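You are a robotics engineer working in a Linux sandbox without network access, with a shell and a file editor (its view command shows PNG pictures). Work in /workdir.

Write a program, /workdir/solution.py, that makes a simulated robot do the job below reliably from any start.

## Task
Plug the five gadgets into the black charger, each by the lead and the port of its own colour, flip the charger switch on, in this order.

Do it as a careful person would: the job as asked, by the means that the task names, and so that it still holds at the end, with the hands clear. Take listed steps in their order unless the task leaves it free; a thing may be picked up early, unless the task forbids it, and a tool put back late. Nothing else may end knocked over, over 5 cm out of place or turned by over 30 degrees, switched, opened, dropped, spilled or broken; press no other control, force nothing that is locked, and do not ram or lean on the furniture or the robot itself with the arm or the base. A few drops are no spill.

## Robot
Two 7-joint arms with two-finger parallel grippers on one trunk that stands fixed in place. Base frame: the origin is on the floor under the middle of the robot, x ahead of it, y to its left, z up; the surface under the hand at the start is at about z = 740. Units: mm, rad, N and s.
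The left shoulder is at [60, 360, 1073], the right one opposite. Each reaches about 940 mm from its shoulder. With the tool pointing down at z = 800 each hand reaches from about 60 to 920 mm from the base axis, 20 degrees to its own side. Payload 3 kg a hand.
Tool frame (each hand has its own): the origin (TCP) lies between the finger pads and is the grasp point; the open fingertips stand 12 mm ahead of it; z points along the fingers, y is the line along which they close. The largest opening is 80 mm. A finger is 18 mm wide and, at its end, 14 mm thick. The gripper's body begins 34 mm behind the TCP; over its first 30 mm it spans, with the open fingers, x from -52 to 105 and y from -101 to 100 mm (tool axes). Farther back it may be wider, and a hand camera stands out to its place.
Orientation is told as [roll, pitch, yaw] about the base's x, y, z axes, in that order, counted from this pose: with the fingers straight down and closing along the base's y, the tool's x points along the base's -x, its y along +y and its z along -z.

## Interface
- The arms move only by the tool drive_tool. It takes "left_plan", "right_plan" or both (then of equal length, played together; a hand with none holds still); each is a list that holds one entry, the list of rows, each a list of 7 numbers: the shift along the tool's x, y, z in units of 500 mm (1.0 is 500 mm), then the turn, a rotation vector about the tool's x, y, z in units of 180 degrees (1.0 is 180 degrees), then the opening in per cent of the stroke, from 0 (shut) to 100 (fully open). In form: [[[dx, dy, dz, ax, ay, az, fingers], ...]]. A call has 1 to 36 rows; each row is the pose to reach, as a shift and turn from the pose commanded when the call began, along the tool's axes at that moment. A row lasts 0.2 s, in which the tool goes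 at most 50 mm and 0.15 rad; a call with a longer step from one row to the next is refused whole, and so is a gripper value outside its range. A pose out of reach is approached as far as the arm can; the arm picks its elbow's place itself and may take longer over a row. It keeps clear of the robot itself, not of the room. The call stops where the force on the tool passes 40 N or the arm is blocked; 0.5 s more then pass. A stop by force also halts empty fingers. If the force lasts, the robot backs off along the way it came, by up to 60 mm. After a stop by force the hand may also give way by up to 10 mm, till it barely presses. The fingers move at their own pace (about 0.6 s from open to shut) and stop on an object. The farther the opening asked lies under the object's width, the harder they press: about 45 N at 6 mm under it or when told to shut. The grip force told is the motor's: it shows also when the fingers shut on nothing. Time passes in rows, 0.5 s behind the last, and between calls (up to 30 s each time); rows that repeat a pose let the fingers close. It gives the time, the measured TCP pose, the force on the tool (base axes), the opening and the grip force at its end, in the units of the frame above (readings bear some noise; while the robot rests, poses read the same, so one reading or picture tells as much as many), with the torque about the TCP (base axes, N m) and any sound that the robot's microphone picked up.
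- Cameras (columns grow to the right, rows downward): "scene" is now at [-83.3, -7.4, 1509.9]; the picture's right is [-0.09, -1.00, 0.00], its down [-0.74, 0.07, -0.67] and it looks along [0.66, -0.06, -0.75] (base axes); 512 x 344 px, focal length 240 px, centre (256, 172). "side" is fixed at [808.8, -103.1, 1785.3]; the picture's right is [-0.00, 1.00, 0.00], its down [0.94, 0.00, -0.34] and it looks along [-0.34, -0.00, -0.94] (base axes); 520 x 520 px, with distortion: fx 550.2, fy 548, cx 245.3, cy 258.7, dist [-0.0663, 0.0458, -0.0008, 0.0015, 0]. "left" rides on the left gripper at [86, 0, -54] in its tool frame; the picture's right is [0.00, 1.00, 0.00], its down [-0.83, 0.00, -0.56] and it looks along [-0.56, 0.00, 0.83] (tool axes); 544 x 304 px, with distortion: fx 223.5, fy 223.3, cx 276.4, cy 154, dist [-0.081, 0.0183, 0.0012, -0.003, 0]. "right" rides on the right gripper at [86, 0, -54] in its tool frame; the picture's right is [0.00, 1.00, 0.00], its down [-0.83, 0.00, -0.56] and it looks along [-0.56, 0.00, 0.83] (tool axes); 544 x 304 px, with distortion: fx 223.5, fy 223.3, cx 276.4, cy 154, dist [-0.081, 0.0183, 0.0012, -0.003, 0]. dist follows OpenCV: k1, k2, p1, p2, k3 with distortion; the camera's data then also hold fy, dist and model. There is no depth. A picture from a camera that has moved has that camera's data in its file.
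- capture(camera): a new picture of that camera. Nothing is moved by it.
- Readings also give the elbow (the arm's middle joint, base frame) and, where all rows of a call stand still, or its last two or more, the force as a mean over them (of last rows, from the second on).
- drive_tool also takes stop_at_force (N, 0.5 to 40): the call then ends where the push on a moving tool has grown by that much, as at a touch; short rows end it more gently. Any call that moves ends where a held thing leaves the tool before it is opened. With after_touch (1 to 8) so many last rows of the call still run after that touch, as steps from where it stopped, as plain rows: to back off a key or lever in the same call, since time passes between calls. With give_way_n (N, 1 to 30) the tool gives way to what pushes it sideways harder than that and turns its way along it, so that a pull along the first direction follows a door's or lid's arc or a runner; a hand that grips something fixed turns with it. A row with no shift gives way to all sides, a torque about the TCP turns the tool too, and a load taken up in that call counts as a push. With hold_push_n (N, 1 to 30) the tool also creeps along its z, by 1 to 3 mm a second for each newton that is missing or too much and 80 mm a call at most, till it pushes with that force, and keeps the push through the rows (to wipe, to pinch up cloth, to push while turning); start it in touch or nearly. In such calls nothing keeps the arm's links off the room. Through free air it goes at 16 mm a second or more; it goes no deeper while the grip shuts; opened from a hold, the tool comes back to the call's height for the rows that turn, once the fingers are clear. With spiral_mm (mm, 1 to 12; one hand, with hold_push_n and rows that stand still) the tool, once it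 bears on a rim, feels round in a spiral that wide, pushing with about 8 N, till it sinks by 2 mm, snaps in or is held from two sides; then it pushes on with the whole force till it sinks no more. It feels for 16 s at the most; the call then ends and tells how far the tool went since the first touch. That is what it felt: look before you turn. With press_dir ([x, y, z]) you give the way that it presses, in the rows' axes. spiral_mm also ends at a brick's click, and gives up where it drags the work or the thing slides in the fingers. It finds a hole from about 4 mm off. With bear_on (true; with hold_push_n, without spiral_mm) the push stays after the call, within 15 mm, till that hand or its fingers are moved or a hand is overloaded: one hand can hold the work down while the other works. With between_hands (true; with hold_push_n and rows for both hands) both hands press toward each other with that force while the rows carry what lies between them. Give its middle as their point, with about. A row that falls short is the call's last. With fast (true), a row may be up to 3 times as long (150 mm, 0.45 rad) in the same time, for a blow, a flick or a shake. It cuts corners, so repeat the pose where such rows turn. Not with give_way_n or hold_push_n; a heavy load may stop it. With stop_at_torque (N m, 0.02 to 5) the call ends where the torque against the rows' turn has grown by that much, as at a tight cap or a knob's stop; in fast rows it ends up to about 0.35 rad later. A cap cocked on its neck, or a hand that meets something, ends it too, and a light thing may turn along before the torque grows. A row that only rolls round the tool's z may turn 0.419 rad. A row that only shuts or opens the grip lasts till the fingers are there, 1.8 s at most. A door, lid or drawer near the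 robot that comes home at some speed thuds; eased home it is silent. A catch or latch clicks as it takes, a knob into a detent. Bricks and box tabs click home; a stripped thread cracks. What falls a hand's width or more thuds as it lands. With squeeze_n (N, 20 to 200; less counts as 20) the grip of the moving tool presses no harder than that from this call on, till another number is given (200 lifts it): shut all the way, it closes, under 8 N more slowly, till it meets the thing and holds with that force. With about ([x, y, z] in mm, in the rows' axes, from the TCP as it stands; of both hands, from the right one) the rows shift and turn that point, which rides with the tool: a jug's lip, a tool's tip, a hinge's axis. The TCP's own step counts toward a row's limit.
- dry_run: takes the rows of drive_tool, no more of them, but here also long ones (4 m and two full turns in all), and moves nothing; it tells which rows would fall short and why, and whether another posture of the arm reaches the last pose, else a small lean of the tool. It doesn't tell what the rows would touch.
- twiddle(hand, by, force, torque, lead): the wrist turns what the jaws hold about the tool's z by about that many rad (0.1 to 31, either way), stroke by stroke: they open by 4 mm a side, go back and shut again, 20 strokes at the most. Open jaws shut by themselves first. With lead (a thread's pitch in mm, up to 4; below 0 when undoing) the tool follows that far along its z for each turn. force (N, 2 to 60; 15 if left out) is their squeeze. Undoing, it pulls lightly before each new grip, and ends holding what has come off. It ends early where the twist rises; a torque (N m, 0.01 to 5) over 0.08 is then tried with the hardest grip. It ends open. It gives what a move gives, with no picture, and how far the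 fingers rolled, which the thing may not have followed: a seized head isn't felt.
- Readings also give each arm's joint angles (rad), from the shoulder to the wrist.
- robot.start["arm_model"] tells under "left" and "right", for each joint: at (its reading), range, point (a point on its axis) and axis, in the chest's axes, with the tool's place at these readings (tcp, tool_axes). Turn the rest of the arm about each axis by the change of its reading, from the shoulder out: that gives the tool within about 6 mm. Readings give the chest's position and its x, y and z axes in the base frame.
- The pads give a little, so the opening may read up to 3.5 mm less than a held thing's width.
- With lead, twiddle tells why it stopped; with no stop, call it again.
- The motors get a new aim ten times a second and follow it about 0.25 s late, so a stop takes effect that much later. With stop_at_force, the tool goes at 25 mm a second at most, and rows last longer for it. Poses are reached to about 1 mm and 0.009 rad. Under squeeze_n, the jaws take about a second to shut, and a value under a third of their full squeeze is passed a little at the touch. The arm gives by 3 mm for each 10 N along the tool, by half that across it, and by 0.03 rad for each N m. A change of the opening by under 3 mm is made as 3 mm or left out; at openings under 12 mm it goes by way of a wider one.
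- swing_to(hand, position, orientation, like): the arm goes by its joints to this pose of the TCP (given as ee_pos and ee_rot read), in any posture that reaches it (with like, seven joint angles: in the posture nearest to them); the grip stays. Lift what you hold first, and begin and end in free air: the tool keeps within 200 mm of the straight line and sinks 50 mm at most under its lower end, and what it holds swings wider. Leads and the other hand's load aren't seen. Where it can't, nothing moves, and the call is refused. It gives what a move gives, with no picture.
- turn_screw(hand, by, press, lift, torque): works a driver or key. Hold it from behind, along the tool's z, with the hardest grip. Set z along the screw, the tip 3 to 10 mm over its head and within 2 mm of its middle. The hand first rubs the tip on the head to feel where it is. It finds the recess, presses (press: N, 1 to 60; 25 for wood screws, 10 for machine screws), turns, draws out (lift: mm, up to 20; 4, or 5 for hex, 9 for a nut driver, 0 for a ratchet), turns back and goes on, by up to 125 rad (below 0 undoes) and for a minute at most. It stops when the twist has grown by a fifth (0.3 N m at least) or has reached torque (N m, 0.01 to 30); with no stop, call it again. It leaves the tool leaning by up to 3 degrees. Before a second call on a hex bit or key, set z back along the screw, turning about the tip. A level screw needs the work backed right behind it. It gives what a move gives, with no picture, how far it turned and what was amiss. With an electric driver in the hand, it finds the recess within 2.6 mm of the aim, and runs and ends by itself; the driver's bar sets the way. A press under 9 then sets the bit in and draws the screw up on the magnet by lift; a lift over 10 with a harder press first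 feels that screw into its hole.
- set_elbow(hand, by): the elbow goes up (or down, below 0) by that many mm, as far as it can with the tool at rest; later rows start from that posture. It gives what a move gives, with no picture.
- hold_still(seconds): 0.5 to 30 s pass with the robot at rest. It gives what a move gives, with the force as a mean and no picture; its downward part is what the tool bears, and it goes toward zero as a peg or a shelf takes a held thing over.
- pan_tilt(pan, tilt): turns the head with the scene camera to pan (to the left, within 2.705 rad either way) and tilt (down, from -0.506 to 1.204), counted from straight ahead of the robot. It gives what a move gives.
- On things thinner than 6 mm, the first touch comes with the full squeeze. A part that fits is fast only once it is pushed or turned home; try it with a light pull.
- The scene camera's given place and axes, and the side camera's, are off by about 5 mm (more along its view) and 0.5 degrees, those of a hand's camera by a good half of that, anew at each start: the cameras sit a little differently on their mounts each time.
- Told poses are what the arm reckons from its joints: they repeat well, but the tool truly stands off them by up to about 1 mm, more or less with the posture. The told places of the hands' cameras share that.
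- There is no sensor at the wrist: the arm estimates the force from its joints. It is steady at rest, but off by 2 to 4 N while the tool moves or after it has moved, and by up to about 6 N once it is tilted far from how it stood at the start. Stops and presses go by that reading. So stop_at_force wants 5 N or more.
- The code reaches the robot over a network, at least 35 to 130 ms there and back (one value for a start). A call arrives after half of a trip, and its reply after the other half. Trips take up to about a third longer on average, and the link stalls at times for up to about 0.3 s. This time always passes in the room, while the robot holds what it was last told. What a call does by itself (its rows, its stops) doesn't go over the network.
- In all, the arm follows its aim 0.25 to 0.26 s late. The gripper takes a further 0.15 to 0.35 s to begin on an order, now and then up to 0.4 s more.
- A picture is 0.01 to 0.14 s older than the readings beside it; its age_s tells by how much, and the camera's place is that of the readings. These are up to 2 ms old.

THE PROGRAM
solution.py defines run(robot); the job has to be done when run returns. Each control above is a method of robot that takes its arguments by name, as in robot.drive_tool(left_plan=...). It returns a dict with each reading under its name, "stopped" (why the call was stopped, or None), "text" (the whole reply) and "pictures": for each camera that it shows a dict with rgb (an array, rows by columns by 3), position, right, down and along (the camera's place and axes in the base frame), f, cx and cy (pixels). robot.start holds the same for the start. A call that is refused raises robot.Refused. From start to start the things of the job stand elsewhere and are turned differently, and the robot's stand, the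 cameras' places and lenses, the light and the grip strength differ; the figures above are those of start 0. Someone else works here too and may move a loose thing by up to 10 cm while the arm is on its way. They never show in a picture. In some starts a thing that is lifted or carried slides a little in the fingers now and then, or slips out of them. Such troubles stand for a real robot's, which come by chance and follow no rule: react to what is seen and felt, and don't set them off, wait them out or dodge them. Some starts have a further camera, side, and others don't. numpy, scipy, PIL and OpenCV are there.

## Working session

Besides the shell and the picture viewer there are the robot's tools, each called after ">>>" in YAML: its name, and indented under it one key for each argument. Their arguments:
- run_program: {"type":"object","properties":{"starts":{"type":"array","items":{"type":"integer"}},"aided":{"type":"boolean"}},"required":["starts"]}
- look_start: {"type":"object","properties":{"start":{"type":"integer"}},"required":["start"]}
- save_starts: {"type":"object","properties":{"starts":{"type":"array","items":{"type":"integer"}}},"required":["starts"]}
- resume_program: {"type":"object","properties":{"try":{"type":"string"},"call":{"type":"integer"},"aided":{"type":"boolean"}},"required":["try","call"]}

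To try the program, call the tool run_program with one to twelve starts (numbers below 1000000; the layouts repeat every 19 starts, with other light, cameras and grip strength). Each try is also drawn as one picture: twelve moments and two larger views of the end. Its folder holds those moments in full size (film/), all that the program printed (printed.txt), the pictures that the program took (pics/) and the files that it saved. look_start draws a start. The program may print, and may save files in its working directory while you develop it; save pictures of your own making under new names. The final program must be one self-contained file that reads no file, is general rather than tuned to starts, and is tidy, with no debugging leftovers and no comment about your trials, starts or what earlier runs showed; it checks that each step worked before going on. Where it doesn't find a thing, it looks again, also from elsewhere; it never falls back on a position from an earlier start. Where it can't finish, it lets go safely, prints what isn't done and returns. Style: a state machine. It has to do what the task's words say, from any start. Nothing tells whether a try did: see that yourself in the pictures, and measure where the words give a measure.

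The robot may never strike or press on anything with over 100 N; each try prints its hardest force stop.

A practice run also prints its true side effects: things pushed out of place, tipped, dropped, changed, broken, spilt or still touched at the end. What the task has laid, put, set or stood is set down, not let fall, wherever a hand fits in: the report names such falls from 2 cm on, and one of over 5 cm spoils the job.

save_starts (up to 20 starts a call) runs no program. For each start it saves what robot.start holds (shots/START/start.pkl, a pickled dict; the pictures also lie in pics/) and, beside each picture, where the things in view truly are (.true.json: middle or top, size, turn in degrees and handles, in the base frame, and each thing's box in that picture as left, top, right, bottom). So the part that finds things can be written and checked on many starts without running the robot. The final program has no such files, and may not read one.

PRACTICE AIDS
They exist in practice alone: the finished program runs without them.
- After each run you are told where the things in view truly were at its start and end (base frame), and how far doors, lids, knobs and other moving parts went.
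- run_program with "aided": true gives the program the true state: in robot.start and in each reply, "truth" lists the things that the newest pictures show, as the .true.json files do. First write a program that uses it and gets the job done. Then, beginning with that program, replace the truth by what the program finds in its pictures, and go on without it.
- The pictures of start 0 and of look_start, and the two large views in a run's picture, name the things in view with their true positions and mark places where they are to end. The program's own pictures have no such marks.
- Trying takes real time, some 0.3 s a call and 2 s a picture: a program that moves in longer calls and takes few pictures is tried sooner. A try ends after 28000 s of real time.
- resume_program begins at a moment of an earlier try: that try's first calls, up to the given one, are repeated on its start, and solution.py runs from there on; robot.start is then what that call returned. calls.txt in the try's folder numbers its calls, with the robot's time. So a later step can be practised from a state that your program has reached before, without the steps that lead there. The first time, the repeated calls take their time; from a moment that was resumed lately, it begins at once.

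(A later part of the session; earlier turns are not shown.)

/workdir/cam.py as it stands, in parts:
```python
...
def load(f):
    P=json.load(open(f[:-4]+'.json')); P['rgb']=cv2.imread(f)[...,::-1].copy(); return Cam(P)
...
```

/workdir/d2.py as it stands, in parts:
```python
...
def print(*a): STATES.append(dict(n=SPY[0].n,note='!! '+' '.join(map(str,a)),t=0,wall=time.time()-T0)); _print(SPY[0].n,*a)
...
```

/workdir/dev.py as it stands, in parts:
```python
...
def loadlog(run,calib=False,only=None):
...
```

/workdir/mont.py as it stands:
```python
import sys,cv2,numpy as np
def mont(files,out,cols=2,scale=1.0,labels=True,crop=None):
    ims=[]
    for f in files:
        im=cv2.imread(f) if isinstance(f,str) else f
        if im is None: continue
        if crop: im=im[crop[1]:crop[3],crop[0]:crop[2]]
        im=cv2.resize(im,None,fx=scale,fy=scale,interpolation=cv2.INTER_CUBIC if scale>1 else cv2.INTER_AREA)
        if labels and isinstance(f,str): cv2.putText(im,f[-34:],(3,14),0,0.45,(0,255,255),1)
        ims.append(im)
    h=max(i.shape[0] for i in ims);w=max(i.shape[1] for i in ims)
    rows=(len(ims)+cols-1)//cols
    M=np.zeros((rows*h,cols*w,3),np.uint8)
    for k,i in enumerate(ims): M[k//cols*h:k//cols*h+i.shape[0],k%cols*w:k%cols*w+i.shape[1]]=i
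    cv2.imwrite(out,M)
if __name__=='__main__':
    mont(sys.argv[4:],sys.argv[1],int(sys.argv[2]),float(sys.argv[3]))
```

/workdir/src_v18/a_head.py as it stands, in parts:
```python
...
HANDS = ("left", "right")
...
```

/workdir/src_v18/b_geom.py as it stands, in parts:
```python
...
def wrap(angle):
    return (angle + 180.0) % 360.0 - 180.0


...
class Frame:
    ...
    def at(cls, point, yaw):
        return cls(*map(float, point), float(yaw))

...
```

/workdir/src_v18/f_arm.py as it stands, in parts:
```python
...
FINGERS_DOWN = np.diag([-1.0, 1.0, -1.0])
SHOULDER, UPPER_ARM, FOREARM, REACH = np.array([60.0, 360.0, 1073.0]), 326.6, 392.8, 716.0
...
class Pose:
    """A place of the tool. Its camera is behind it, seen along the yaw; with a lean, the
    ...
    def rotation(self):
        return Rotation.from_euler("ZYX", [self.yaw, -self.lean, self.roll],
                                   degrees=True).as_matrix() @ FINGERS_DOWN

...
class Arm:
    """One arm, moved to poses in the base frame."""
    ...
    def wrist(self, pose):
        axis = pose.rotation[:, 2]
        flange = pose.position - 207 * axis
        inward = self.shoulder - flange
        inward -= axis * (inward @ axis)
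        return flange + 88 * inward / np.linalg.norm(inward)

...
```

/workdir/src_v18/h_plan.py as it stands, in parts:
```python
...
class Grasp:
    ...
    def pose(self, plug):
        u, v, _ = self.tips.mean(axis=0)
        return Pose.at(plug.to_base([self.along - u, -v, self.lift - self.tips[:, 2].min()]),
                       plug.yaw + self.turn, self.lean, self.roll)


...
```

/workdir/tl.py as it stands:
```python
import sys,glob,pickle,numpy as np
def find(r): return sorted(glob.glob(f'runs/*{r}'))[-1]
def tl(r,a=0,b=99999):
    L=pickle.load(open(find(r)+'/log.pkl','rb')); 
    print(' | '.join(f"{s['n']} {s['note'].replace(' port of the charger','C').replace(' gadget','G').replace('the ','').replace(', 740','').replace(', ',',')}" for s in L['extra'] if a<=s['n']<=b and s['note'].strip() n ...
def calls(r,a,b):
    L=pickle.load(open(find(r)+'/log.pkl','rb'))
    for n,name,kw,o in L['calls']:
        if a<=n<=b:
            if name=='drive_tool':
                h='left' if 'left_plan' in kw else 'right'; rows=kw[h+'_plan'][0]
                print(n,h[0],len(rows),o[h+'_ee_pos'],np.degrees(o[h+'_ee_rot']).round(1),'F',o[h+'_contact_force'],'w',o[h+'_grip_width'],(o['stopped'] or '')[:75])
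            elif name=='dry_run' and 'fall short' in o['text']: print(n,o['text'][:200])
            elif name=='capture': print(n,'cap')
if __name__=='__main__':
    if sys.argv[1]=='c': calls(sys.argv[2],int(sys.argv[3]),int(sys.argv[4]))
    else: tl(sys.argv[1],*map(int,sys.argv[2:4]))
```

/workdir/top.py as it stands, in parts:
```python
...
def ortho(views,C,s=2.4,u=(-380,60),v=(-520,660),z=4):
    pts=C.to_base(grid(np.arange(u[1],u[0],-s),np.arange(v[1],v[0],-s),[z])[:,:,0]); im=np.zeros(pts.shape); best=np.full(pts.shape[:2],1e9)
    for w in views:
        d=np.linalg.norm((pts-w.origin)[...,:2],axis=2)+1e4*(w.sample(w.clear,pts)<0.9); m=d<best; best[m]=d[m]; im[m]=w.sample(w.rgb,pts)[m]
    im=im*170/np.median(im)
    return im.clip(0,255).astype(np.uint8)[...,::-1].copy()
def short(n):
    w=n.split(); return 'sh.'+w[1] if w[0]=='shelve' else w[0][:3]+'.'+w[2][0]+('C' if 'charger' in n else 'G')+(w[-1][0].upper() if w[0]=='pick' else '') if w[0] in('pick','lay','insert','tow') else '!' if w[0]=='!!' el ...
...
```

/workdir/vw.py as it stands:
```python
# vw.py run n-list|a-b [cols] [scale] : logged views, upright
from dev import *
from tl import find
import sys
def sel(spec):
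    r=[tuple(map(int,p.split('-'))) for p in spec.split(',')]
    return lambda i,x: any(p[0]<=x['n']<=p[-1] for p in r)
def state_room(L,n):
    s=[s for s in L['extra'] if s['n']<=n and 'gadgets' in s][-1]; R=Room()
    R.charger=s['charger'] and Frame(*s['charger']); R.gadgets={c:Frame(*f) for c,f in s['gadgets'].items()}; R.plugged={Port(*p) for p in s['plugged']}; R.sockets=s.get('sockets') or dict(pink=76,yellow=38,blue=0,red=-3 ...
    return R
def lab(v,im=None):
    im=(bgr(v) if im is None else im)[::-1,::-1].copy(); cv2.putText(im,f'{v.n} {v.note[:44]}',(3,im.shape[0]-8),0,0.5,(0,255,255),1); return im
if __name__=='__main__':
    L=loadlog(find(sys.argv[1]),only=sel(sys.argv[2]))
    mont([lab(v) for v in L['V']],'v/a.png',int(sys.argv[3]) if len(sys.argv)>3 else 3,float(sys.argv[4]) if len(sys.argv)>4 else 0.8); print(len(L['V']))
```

View /workdir/v/a.png

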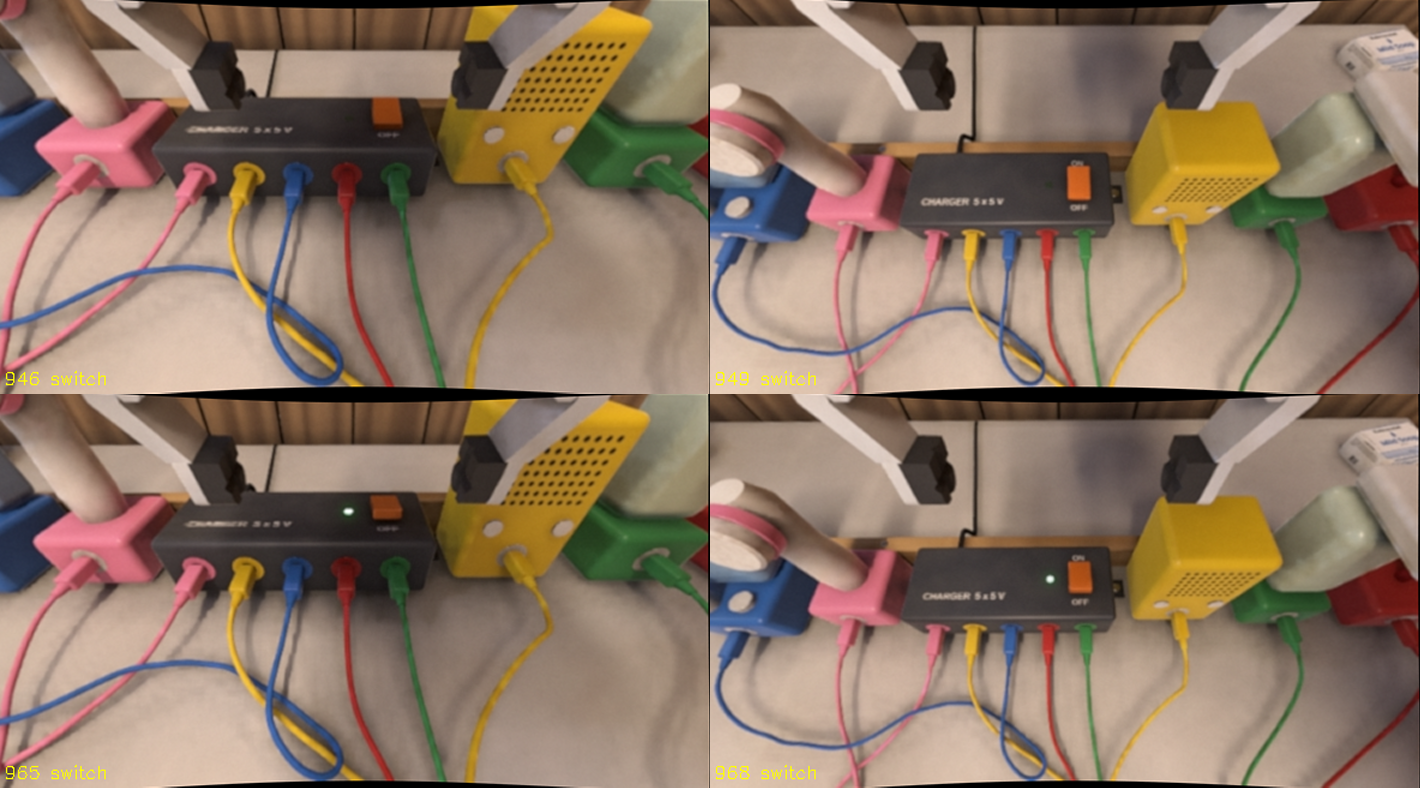

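View /workdir/runs/019_start9/film.png

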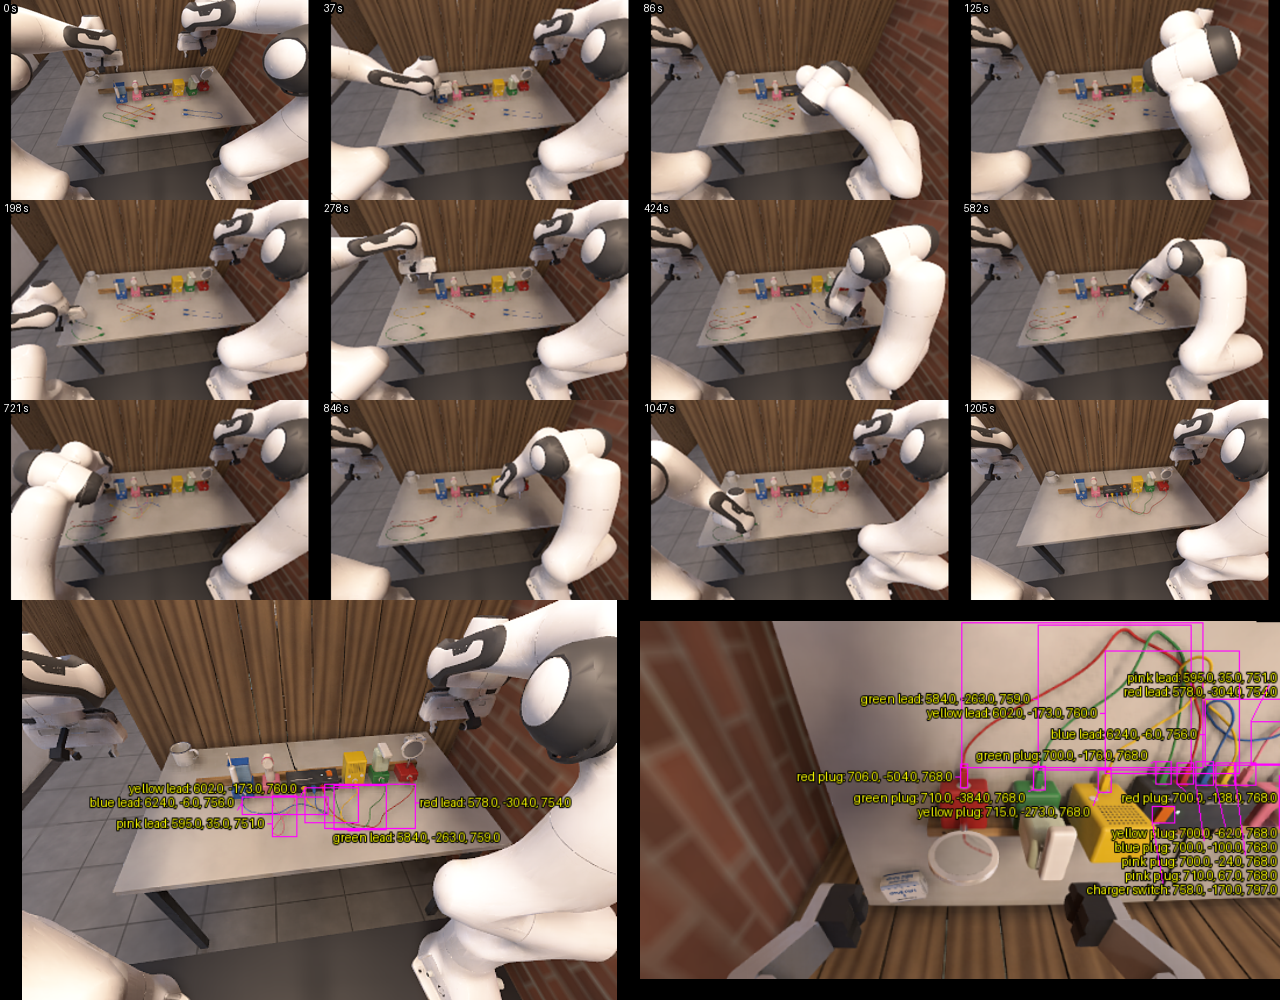

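```bash
cd /workdir && for s in 4 7 9; do python tl.py 019_start$s 0 2000 3000; echo; done; python tl.py c 019_start6 1250 1260; python - <<'P'
from top import *
ims=[]
for r in ('019_start4','019_start7','019_start9'):
    L=loadlog(find(r),only=lambda i,x:x['note'].startswith(('choose',)))
    S=L['extra']; st=[s['n'] for s in S if s['note'].startswith(('choose','sort'))]; G={}
    for v in L['V']: G.setdefault(max(n for n in st if n<v.n),[]).append(v)
    for n,vs in G.items():
        im=ortho(vs,state_room(L,n).charger,s=3); nx=min([k for k in st if k>n]+[1e9])
        cv2.putText(im,str(n)+' '+' '.join(short(s['note']) for s in S if n<s['n']<=nx and not s['note'].startswith(('choose','sort'))),(3,im.shape[0]-6),0,0.42,(0,0,255),1); ims.append(im)
mont(ims,'v/a.png',4,1.0)
P
```

```text
0 survey  | 30 push red right | 43 push pink left | 60 push blue left | 73 carry yellow right | 91 push green right | 103 push green right | 115 push yellow right | 128 identify  | 131 sort  | 140 shelve green 2 | 140 pick greenC [319,-6,-71] left | 152 lay greenC [315,-6,-71] [15,0,0,-3,1] | 158 sort  | 164 shelve red 2 | 184 sort  | 191 shelve yellow 2 | 208 sort  | 214 shelve green 2 | 214 pick greenC [460,-29,-11] left | 225 lay greenC [458,-30,-9] [15,0,0,-10,1] | 231 sort  | 237 shelve green 2 | 237 pick greenC [361,8,-60] left | 249 lay greenC [358,7,-59] [15,0,0,-10,1] | 255 sort  | 261 shelve red 2 | 278 sort  | 284 shelve red 2 | 284 pick redC [451,328,-69] left | 295 lay redC [449,328,-70] [15,0,0,4,1] | 301 sort  | 307 shelve red 2 | 307 pick redC [533,121,-60] left | 318 lay redC [532,121,-59] [15,0,0,-10,1] | 324 sort  | 330 shelve green 2 | 347 sort  | 353 sort  | 362 shelve pink 2 | 379 sort  | 385 shelve blue 2 | 402 sort  | 417 pick pinkG [491,53,18] left | 428 insert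 pinkG [24,0,0,-5,1] | 464 pick pinkC [512,-19,-49] left | 475 insert pinkC [24,0,0,-5,1] | 508 pick blueG [498,-144,69] right | 519 insert blueG [24,0,0,-5,1] | 548 pick blueC [424,113,59] right | 559 lay blueC [429,109,56] [15,0,0,-3,1] | 565 pick blueC [518,-15,-55] right | 576 insert blueC [24,0,0,-5,1] | 609 pick yellowC [549,399,-92] left | 628 lay yellowC [550,400,-93] [15,10,0,-3,1] | 634 pick yellowC [443,30,-55] left | 646 insert yellowC [24,0,0,-5,1] | 676 pick yellowG [501,387,-153] left | 688 lay yellowG [501,387,-156] [15,0,0,-10,4] | 692 !! The left hand was stopped on its way. | 692 recover  | 695 survey  | 730 pick yellowG [504,-101,-32] right | 741 insert yellowG [28,0,0,-8,1] | 775 pick redC [387,345,106] right | 790 lay redC [388,346,106] [15,0,0,4,4] | 797 pick redC [473,240,-55] right | 808 insert redC [24,0,0,-5,1] | 838 pick redG [451,135,80] right | 849 lay redG [455,133,78] [15,0,0,4,4] | 855 pick redG [533,-300,-55] right | 876 insert redG [24,0,0,-5,1] | 910 pick greenC [473,25,-126] left | 922 lay greenC [470,26,-125] [15,0,0,-10,4] | 928 pick greenC [458,-180,-55] right | 941 insert greenC [24,0,0,-5,1] | 971 pick greenG [304,284,108] right | 982 insert greenG [28,0,0,-8,1] | 1010 inspect  | 1043 switch  | 1071 !! All is plugged in and on. wall 1879

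0 survey  | 30 push pink left | 45 push blue left | 57 carry yellow right | 75 push green right | 88 push yellow right | 100 carry red right | 116 !! The redG isn't where it was. | 116 recover  | 117 survey  | 146 push red right | 159 identify  | 162 sort  | 171 shelve green 2 | 188 sort  | 194 shelve yellow 2 | 211 sort  | 217 shelve red 2 | 234 sort  | 240 sort  | 248 shelve pink 2 | 265 sort  | 271 shelve blue 2 | 288 sort  | 300 pick pinkG [564,-18,46] right | 311 insert pinkG [24,0,0,-5,1] | 341 pick pinkC [586,-71,-114] left | 354 insert pinkC [24,0,0,-5,1] | 386 pick blueG [644,-195,74] right | 397 lay blueG [645,-192,75] [15,0,0,-3,1] | 403 pick blueG [684,189,55] left | 417 lay blueG [682,188,55] [15,0,0,4,4] | 423 pick blueG [684,264,30] left | 435 !! The fingers have no room at blue plug. | 435 tow blueG [682,262,58] | 461 pick blueG [667,169,-65] left | 474 insert blueG [24,0,0,-5,1] | 510 pick blueC [638,-100,-67] left | 521 insert blueC [24,0,0,-5,1] | 560 pick yellowC [644,338,-78] left | 571 insert yellowC [24,0,0,-5,1] | 611 pick yellowG [714,333,45] left | 622 lay yellowG [716,332,44] [0,-10,0,4,1] | 628 pick yellowG [639,-141,-55] right | 642 insert yellowG [28,0,0,-8,1] | 679 pick redC [647,225,-75] left | 690 insert redC [24,0,0,-5,1] | 728 pick redG [537,273,-140] left | 732 !! The fingers have no room at red plug. | 732 tow redG [536,271,-139] | 767 pick redG [639,-254,-39] right | 781 insert redG [24,0,0,-5,1] | 817 pick greenC [465,275,-79] left | 828 insert greenC [24,0,0,-5,1] | 867 pick greenG [553,255,96] right | 882 insert greenG [28,0,0,-8,1] | 907 inspect  | 939 switch  | 966 !! All is plugged in and on. wall 1424

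0 survey  | 30 push blue left | 46 push pink left | 49 push green right | 64 push yellow right | 77 push green right | 90 push red right | 104 carry pink left | 122 push pink left | 137 identify  | 140 sort  | 146 shelve green 2 | 163 sort  | 169 shelve yellow 2 | 169 pick yellowC [606,-28,-64] left | 180 lay yellowC [607,-26,-63] [15,0,0,-3,1] | 186 sort  | 192 shelve yellow 2 | 209 sort  | 215 shelve red 2 | 259 sort  | 265 sort  | 273 shelve pink 2 | 299 sort  | 305 shelve blue 2 | 322 sort  | 328 shelve blue 2 | 345 sort  | 357 pick pinkG [607,-97,41] right | 368 insert pinkG [24,0,0,-5,1] | 397 pick pinkC [596,-37,-79] right | 408 insert pinkC [24,0,0,-5,1] | 436 pick blueG [601,-231,64] right | 447 insert blueG [24,0,0,-5,1] | 476 pick blueC [490,30,83] right | 487 insert blueC [24,0,0,-5,1] | 519 pick yellowC [582,306,-71] left | 530 insert yellowC [24,0,0,-5,1] | 560 pick yellowG [655,255,51] left | 563 !! The fingers have no room at yellow plug. | 563 tow yellowG [656,254,49] | 587 pick yellowG [634,-201,-55] left | 598 lay yellowG [634,-200,-55] [15,10,0,-3,1] | 604 pick yellowG [616,-264,-55] right | 618 !! The fingers have no room at yellow plug. | 618 tow yellowG [617,-259,-67] | 648 pick yellowG [630,-324,-36] right | 661 insert yellowG [28,0,0,-8,1] | 708 pick redC [513,236,-72] left | 719 lay redC [514,236,-72] [15,0,0,-10,4] | 725 pick redC [557,-54,-55] right | 738 insert redC [24,0,0,-5,1] | 767 pick redG [565,220,-26] right | 778 insert redG [24,0,0,-5,1] | 817 pick greenC [402,279,-78] left | 828 insert greenC [24,0,0,-5,1] | 867 pick greenG [492,199,86] right | 881 insert greenG [28,0,0,-8,1] | 908 inspect  | 941 switch  | 970 !! All is plugged in and on. wall 1449

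1251 r 10 [674.3, -214.6, 804.8] [  0.  -27.9  60. ] F [1.5, 2.9, 0.9] w 23.8 
1252 r 3 [674.8, -213.7, 770.3] [ -0.1 -27.9  60. ] F [2.3, 3.5, 1.8] w 23.8 
1253 r 14 [674.8, -214.0, 755.3] [ -0.2 -27.9  60.1] F [0.7, 3.2, 9.0] w 23.5 
1254 r 1 [674.8, -214.0, 755.7] [ -0.1 -27.9  60. ] F [2.1, 2.4, 5.2] w 23.8 
1255 r 6 [674.9, -213.8, 755.9] [ -0.2 -27.9  60. ] F [1.9, 0.7, 3.8] w 2.8 
1256 r 22 [656.9, -242.9, 889.9] [  0.1 -29.   62.5] F [5.8, 13.2, -2.9] w 2.8 stopped in row 11 (right hand): the force on the tool passed its limit at 4
1257 r 22 [658.2, -246.9, 804.1] [  0.1 -28.9  62.5] F [1.7, 2.6, 0.3] w 2.8 
1258 r 12 [657.9, -247.0, 756.7] [  0.1 -28.9  62.5] F [2.2, 4.1, 1.7] w 2.8 
1259 r 6 [657.9, -246.9, 756.8] [  0.1 -28.9  62.5] F [2.4, 4.2, 1.4] w 23.8 
1260 r 3 [647.6, -264.9, 795.2] [  0.1 -29.   62.4] F [2.1, 5.9, 0.1] w 23.8 
```

View /workdir/v/a.png

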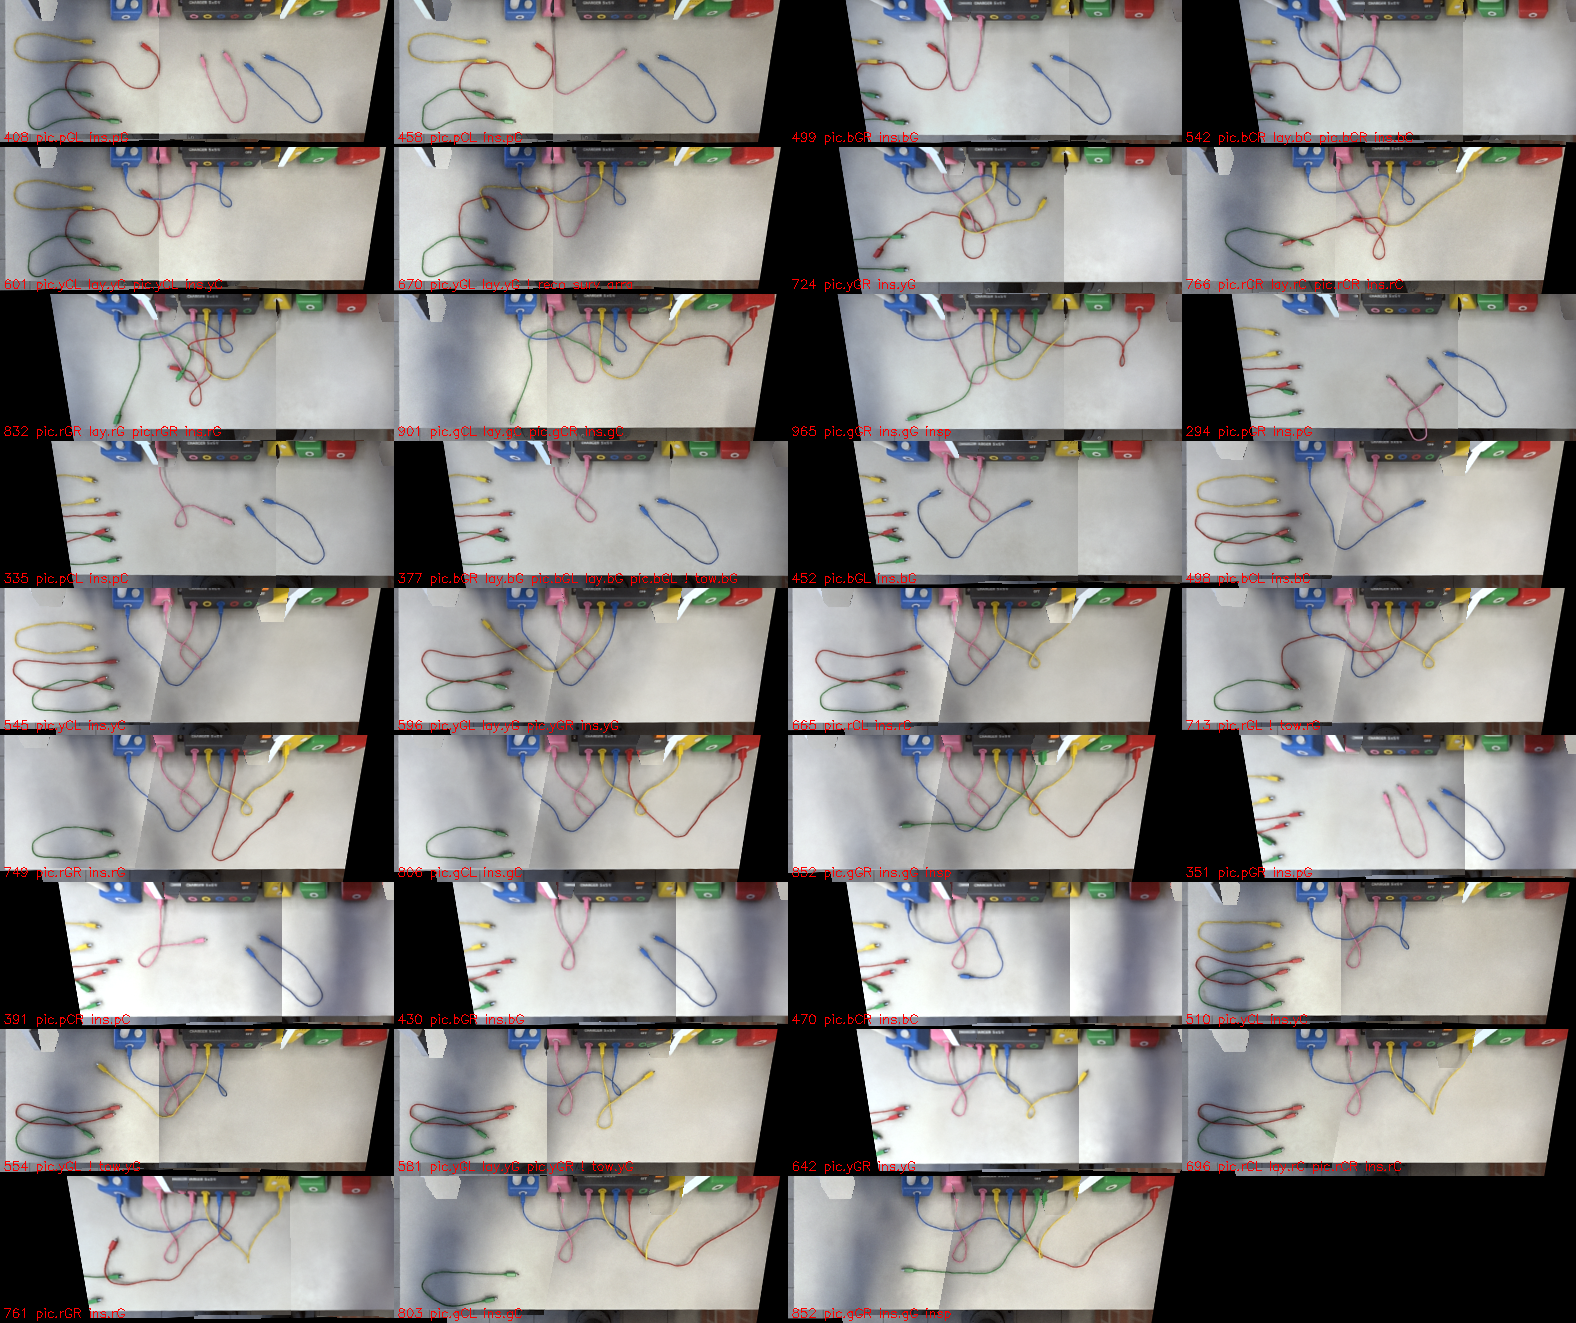

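```bash
cd /workdir && cat > t37.py <<'P'
import glob,pickle,numpy as np,re,collections
C=collections.Counter()
for f in sorted(glob.glob('runs/01[5-9]_*/log.pkl')):
    L=pickle.load(open(f,'rb'))
    for n,name,kw,o in L['calls']:
        if name=='dry_run':
            rows=np.array(list(kw.values())[0][0]); r=np.vstack([[0,0,0],rows[:,3:6]]); flip=np.linalg.norm(np.diff(r,axis=0),axis=1).max()>0.6
            m=re.search(r'\(row \d+: ([a-z \d\']+)',o['text']); C[flip,m.group(1).strip() if m else 'ok']+=1
for k,v in sorted(C.items()): print(k,v)
P
python t37.py; grep -c "no free path" runs/01[5-9]*/printed.txt | grep -v ":0"
```

```text
(np.False_, 'joint 1 at its end') 6
(np.False_, 'joint 3') 30
(np.False_, 'joint 7 at its end') 2
(np.False_, 'ok') 4938
(np.False_, 'the arm is stretched') 333
(np.False_, "the arm would meet the robot's body") 2244
(np.True_, 'joint 1') 18
(np.True_, 'joint 2') 403
(np.True_, 'joint 3') 1
(np.True_, 'joint 7 at its end') 413
(np.True_, 'ok') 30
(np.True_, 'the arm is stretched') 25
(np.True_, "the arm would meet the robot's body") 9
runs/015_start209/printed.txt:3
runs/015_start211/printed.txt:1
runs/015_start212/printed.txt:1
runs/015_start213/printed.txt:2
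runs/015_start214/printed.txt:4
runs/015_start215/printed.txt:2
runs/017_start4/printed.txt:20
runs/017_start6/printed.txt:1
runs/017_start7/printed.txt:1
runs/017_start9/printed.txt:1
runs/019_start6/printed.txt:3
```

```bash
cd /workdir && python tl.py c 019_start7 100 118 && python vw.py 019_start7 100-117 2 1.0
```

```text
100 cap
102 r 7 [762.7, -320.6, 1000.0] [-0.1  0.1 -9.4] F [-0.2, 1.7, 1.6] w 80.0 
103 cap
105 r 14 [947.8, -351.7, 967.9] [  0.  -39.8  32.9] F [0.3, 0.2, 2.2] w 80.0 
106 r 9 [947.4, -351.9, 922.9] [  0.  -39.8  32.8] F [1.2, -0.7, 1.7] w 80.0 
107 r 6 [948.4, -352.4, 924.2] [  0.  -40.   32.9] F [1.6, 1.6, 5.7] w 9.9 
108 r 7 [947.6, -352.2, 978.8] [  0.1 -40.1  32.8] F [1.2, 1.1, -3.5] w 9.9 
109 r 22 [869.9, -426.4, 978.8] [  0.3 -40.2  63.8] F [2.5, -0.1, -3.2] w 9.9 
110 r 10 [805.0, -426.6, 979.5] [ -0.1 -39.9  90. ] F [1.9, -0.2, -3.7] w 9.9 
111 r 20 [806.0, -426.7, 924.3] [  0.  -40.   89.9] F [1.5, -1.0, 0.0] w 9.9 stopped in row 20 (right hand): the force on the tool changed by as much as
112 r 6 [805.6, -425.6, 924.2] [  0.  -39.8  89.9] F [1.5, -0.7, 2.8] w 80.0 
113 r 3 [805.4, -426.5, 969.9] [ -0.1 -39.8  89.9] F [0.8, -1.4, 2.1] w 80.0 
115 r 21 [680.9, -426.2, 889.5] [ 0.1  0.  -0.1] F [-1.1, 0.8, 1.3] w 80.0 
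116 cap
117 r 3 [680.5, -425.9, 935.6] [ 0.1 -0.1 -0.1] F [0.5, 0.8, 0.1] w 80.0 
3
```

View /workdir/v/a.png

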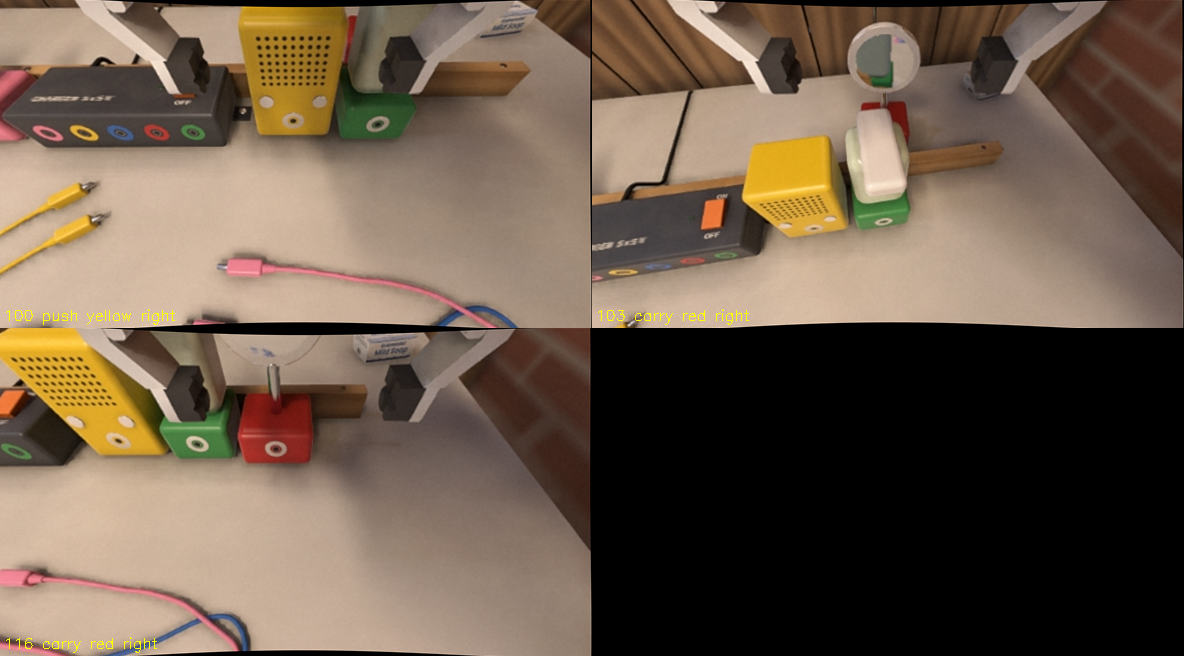

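```bash
cd /workdir && cat > t38.py <<'P'
from dev import *
import re,collections
class R0: pass
def mkarm(h):
    a=Arm.__new__(Arm); a.hand=h; a.side=1 if h=='left' else -1; a.shoulder=SHOULDER*[1,a.side,1]; return a
A={h:mkarm(h) for h in HANDS}
def q7(a,pose):
    ax=pose.rotation[:,2]; inw=a.shoulder-(pose.position-207*ax); return np.degrees(np.arctan2(inw@pose.rotation[:,1],inw@pose.rotation[:,0]))*a.side
D=[];Q=[]
for f in sorted(glob.glob('runs/01[5-9]_*/log.pkl')):
    L=pickle.load(open(f,'rb')); last=L['start']
    for n,name,kw,o in L['calls']:
        if name=='dry_run':
            h=list(kw)[0][:-5]; rows=np.array(kw[h+'_plan'][0]); r=np.vstack([[0,0,0],rows[:,3:6]]); flip=np.linalg.norm(np.diff(r,axis=0),axis=1).max()>0.6
            if flip: continue
            ro,pi,ya=np.degrees(last[h+'_ee_rot']); P=Pose.at(last[h+'_ee_pos'],ya,-pi,ro)
            m=re.search(r'\(row (\d+): ([a-z \d\']+)',o['text']); k=int(m.group(1))-1 if m else -1
            M=P.rotation@Rot.from_rotvec(rows[k,3:6]*np.pi).as_matrix(); y,p,r=Rot.from_matrix(M@FINGERS_DOWN).as_euler('ZYX',degrees=True)
            E=Pose.at(P.position+P.rotation@rows[k,:3]*500,y,-p,r); a=A[h]
            s=re.search(r'short by ([\d.]+) mm and ([\d.]+)',o['text'])
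            D.append((f[5:-8],n,h,m.group(2).strip() if m else 'ok',np.round(astuple(E)),round(np.linalg.norm(a.wrist(E)-a.shoulder)/REACH,3),round(wrap(q7(a,E)+45)),s and s.groups()))
        elif 'left_ee_pos' in o:
            last=o
            if name=='drive_tool':
                h=list(kw)[0][:-5]; ro,pi,ya=np.degrees(o[h+'_ee_rot']); P=Pose.at(o[h+'_ee_pos'],ya,-pi,ro); q=np.degrees(o[h+'_joint angles']); Q.append((q[4],wrap(q[6]-q7(A[h],P)),np.linalg.norm(A[h].wrist(P)-A[h].shoulder)/REACH,'out of reach' in o['text'],q[3]))
                if 'out of reach' in o['text']: print('OOR',f[5:-8],n,h,np.round(astuple(P)),q.round(),round(Q[-1][2],3))
Q=np.array(Q); print('q7 err for |q5|<10',np.percentile(Q[abs(Q[:,0])<10,1],[1,10,50,90,99]),'all',np.percentile(Q[:,1],[1,10,50,90,99]))
seen=set()
for d in D:
    if d[3] not in('ok',) and 'body' not in d[3] and (k:=(d[0],d[2],tuple(np.round(d[4]/25)))) not in seen: seen.add(k); print(*d)
ok=np.array([d[5:7] for d in D if d[3]=='ok']); print(np.percentile(ok[:,0],[90,99,99.9,100]),np.percentile(abs(ok[:,1]),[90,99,99.9,100]))
P
python t38.py | cut -c1-170 | head -90
```

```text
OOR 015_start212 377 left [598. -63. 826. -51.  -8.  -1.] [ 71.  56. -43.  84.  39.  64. -32.] 0.874
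OOR 015_start213 1079 right [ 377. -263.  836.  125.   -5.    0.] [-86.  53.  87. 161. -84.  58. -51.] 0.336
OOR 015_start214 909 right [ 648. -396.  780.  -11.   39.   -0.] [ 12.  42. -14. 133.   2. -33.  14.] 0.605
OOR 015_start214 910 right [ 647. -396.  781.  -11.   40.   -0.] [ 12.  42. -14. 134.   2. -33.  14.] 0.603
OOR 017_start4 419 right [ 333.  -95. 1322.  -66.  -11.    8.] [-114.   38.  164.  119.   -4.   86.  118.] 0.701
OOR 017_start4 508 right [ 312. -163.  810.   86.   15.   -0.] [ 127.  -28. -119.  163.  -90.    9.    8.] 0.298
OOR 017_start4 648 right [ 312. -175.  798.   86.   15.   -0.] [ 121.  -36. -118.  163.  -98.   16.    9.] 0.296
OOR 017_start4 785 right [ 312. -175.  797.   86.   15.   -0.] [ 121.  -36. -118.  163.  -98.   17.    9.] 0.296
OOR 017_start4 922 right [ 312. -175.  797.   86.   15.   -0.] [ 121.  -36. -118.  163.  -98.   17.    9.] 0.296
OOR 017_start4 1059 right [ 312. -175.  798.   86.   15.   -0.] [ 121.  -36. -118.  163.  -98.   16.    9.] 0.296
OOR 017_start4 1196 right [ 312. -175.  798.   86.   15.   -0.] [ 121.  -36. -118.  163.  -98.   16.    9.] 0.296
OOR 017_start4 1333 right [ 312. -175.  798.   86.   15.   -0.] [ 121.  -36. -118.  163.  -98.   17.    9.] 0.296
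OOR 017_start4 1470 right [ 312. -176.  800.   86.   15.   -0.] [ 123.  -32. -120.  163.  -96.   13.    9.] 0.293
OOR 017_start4 1607 right [ 312. -176.  800.   86.   15.   -0.] [ 123.  -33. -119.  163.  -96.   13.    8.] 0.294
OOR 017_start4 1744 right [ 312. -176.  800.   86.   15.   -0.] [ 123.  -32. -120.  163.  -96.   13.    9.] 0.294
OOR 017_start4 1881 right [ 312. -175.  800.   86.   15.   -0.] [ 123.  -32. -120.  163.  -96.   13.    9.] 0.294
OOR 017_start4 2018 right [ 312. -176.  800.   86.   15.   -0.] [ 123.  -32. -120.  163.  -96.   13.    9.] 0.294
OOR 017_start4 2155 right [ 312. -175.  800.   86.   15.   -0.] [ 123.  -33. -119.  163.  -96.   13.    9.] 0.294
OOR 017_start4 2292 right [ 311. -175.  800.   86.   15.   -0.] [ 123.  -33. -119.  163.  -96.   13.    9.] 0.294
OOR 017_start4 2429 right [ 312. -176.  800.   86.   15.   -0.] [ 123.  -33. -119.  163.  -96.   13.    9.] 0.294
OOR 017_start4 2566 right [ 311. -176.  801.   86.   15.   -0.] [ 125.  -30. -121.  163.  -95.   10.    9.] 0.293
OOR 017_start6 251 left [ 470.  167. 1292.   85.   -9.  -17.] [-133.   31.  164.  122.   -8.   69.  119.] 0.683
OOR 017_start7 331 right [ 469. -134. 1322.  -82.  -11.   17.] [-130.   28.  164.  114.   -6.   72.  119.] 0.727
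OOR 017_start9 173 left [ 425.   27. 1291.   73.  -15.  -13.] [-120.   23.  164.  115.    1.   69.  118.] 0.727
OOR 017_start9 505 right [ 420. -186. 1321.  -82.   -8.   14.] [-130.   38.  163.  120.  -10.   80.  119.] 0.692
OOR 019_start4 692 left [ 513. -136.  775.  -55.   15.    0.] [ 164.  -98.  -98.  102. -109.   71.   34.] 0.764
OOR 019_start6 307 right [ 638.   37. 1028.   -1.  -27.    0.] [ 25.  58.  14.  33.   4. 111.  36.] 1.003
OOR 019_start6 308 right [ 640.   36. 1032.   -1.  -26.    0.] [ 26.  61.  14.  27.   3. 114.  36.] 1.005
OOR 019_start6 338 right [ 658.   -4. 1029.    0.  -26.    0.] [ 21.  57.  15.  36.   1. 111.  32.] 1.002
OOR 019_start6 339 right [ 660.   -5. 1034.    0.  -26.    0.] [ 23.  62.  14.  25.   1. 116.  32.] 1.004
q7 err for |q5|<10 [-8.16 -4.85 -0.05  3.94  6.84] all [-102.47  -50.38   -0.11   52.12   82.79]
016_start6 368 right the arm is stretched [ 654.   41. 1029.    0.  -27.   -0.] 1.029 81 ('39.0', '0.0')
016_start6 596 right the arm is stretched [ 661.    7. 1030.   -0.  -27.    0.] 1.015 79 ('13.0', '0.14')
016_start6 623 right the arm is stretched [ 635.   45. 1031.   -0.  -27.    0.] 1.008 82 ('35.0', '0.489')
016_start6 628 right the arm is stretched [ 650.   17. 1031.   36.  -23.    0.] 1.012 41 ('6.0', '0.122')
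016_start7 303 left joint 1 at its end [ 640.  -21. 1030.    0.  -27.    0.] 0.997 80 ('90.0', '0.0')
016_start7 305 left joint 1 at its end [ 595.  -21. 1029.    0.  -27.    0.] 0.944 83 ('39.0', '0.0')
017_start4 145 left joint 3 [ 315.  114. 1291.   91.  -12.  -11.] 0.622 -179 ('11.0', '0.506')
017_start4 228 left joint 3 [ 362.   32. 1399.   87.  -14.  -14.] 0.797 -179 ('32.0', '0.349')
017_start6 149 left joint 3 [ 468.  150. 1292.   91.  -10.  -18.] 0.682 165 ('7.0', '0.122')
017_start7 159 left joint 3 [ 469.   63. 1292.   91.  -14.  -18.] 0.712 174 ('4.0', '0.244')
017_start7 161 left joint 3 [ 469.   62. 1293.   91.  -14.  -18.] 0.713 174 ('4.0', '0.244')
017_start9 249 left joint 1 at its end [ 569.  -52. 1030.    0.  -27.    0.] 0.938 86 ('47.0', '0.0')
017_start9 250 left joint 1 at its end [ 542.  -52. 1030.    0.  -27.    0.] 0.908 88 ('26.0', '0.0')
017_start9 307 left the arm is stretched [ 579.   64. 1430.  -49.   -1.    7.] 1.054 22 ('15.0', '0.454')
017_start9 308 left the arm is stretched [ 540.   64. 1430.  -49.   -1.    7.] 1.025 24 ('7.0', '0.192')
017_start9 309 left the arm is stretched [ 614.   64. 1416.  -76.   -2.   13.] 1.029 -8 ('7.0', '0.14')
017_start9 310 left the arm is stretched [ 595.   64. 1431.  -49.   -1.    7.] 1.067 21 ('17.0', '0.524')
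017_start9 312 left the arm is stretched [ 526.   64. 1430.  -49.   -1.    7.] 1.015 24 ('7.0', '0.122')
017_start9 313 left the arm is stretched [ 509.   65. 1445.  -22.    0.   -0.] 1.023 57 ('19.0', '0.506')
017_start9 393 left the arm is stretched [ 604.  195. 1429.  -41.   -1.    6.] 1.027 17 ('7.0', '0.192')
017_start9 395 left the arm is stretched [ 604.  195. 1444.  -15.   -0.   -0.] 1.051 47 ('54.0', '0.0')
017_start9 396 left the arm is stretched [ 657.  195. 1429.  -41.   -1.    6.] 1.073 16 ('24.0', '0.454')
017_start9 398 left the arm is stretched [ 674.  195. 1443.  -15.   -0.   -0.] 1.113 45 ('125.0', '0.0')
018_start7 140 left the arm is stretched [ 659.  -21. 1029.    0.  -27.    0.] 1.022 80 ('25.0', '0.0')
019_start6 284 right the arm is stretched [ 641.   38. 1030.    0.  -27.   -0.] 1.011 81 ('8.0', '0.0')
019_start6 368 right the arm is stretched [ 674.   41. 1030.    0.  -27.    0.] 1.052 80 ('21.0', '0.087')
019_start6 399 right the arm is stretched [ 674.   25. 1012.   30.  -19.    0.] 1.013 47 ('3.0', '0.07')
019_start6 403 right the arm is stretched [ 674.   25. 1030.   30.  -19.    0.] 1.019 47 ('4.0', '0.14')
019_start6 1081 right the arm is stretched [ 684.   28. 1030.   -0.  -27.   -0.] 1.055 79 ('88.0', '0.0')
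019_start6 1082 right the arm is stretched [ 654.   28. 1030.   -0.  -27.   -0.] 1.021 80 ('24.0', '0.0')
019_start6 1220 right the arm is stretched [ 668.   -3. 1030.    0.  -27.    0.] 1.018 77 ('21.0', '0.0')
019_start6 1347 right the arm is stretched [543. 309. 851. -55.  -4.   0.] 1.024 153 ('10.0', '0.297')
019_start6 1374 right the arm is stretched [ 655.   12. 1029.   -0.  -27.   -0.] 1.012 79 ('11.0', '0.0')
019_start6 1555 left the arm is stretched [765.   1. 969.   0. -10.   0.] 1.041 72 ('21.0', '0.052')
019_start6 1561 left the arm is stretched [ 765.    1. 1029.    0.  -10.    0.] 1.057 72 ('18.0', '0.105')
019_start7 502 left the arm is stretched [ 661.  -46. 1030.    0.  -27.    0.] 1.04 81 ('55.0', '0.0')
019_start7 750 left the arm is stretched [ 674.   -3. 1030.    0.  -27.    0.] 1.029 78 ('25.0', '0.105')
019_start7 855 left the arm is stretched [ 704. -102. 1030.   -0.    0.   -0.] 1.009 80 ('12.0', '0.0')
019_start9 703 left the arm is stretched [ 609.  -94. 1031.    0.  -27.   -0.] 1.014 87 ('9.0', '0.0')
[0.9  0.98 1.   1.01] [ 98. 168. 179. 180.]
```

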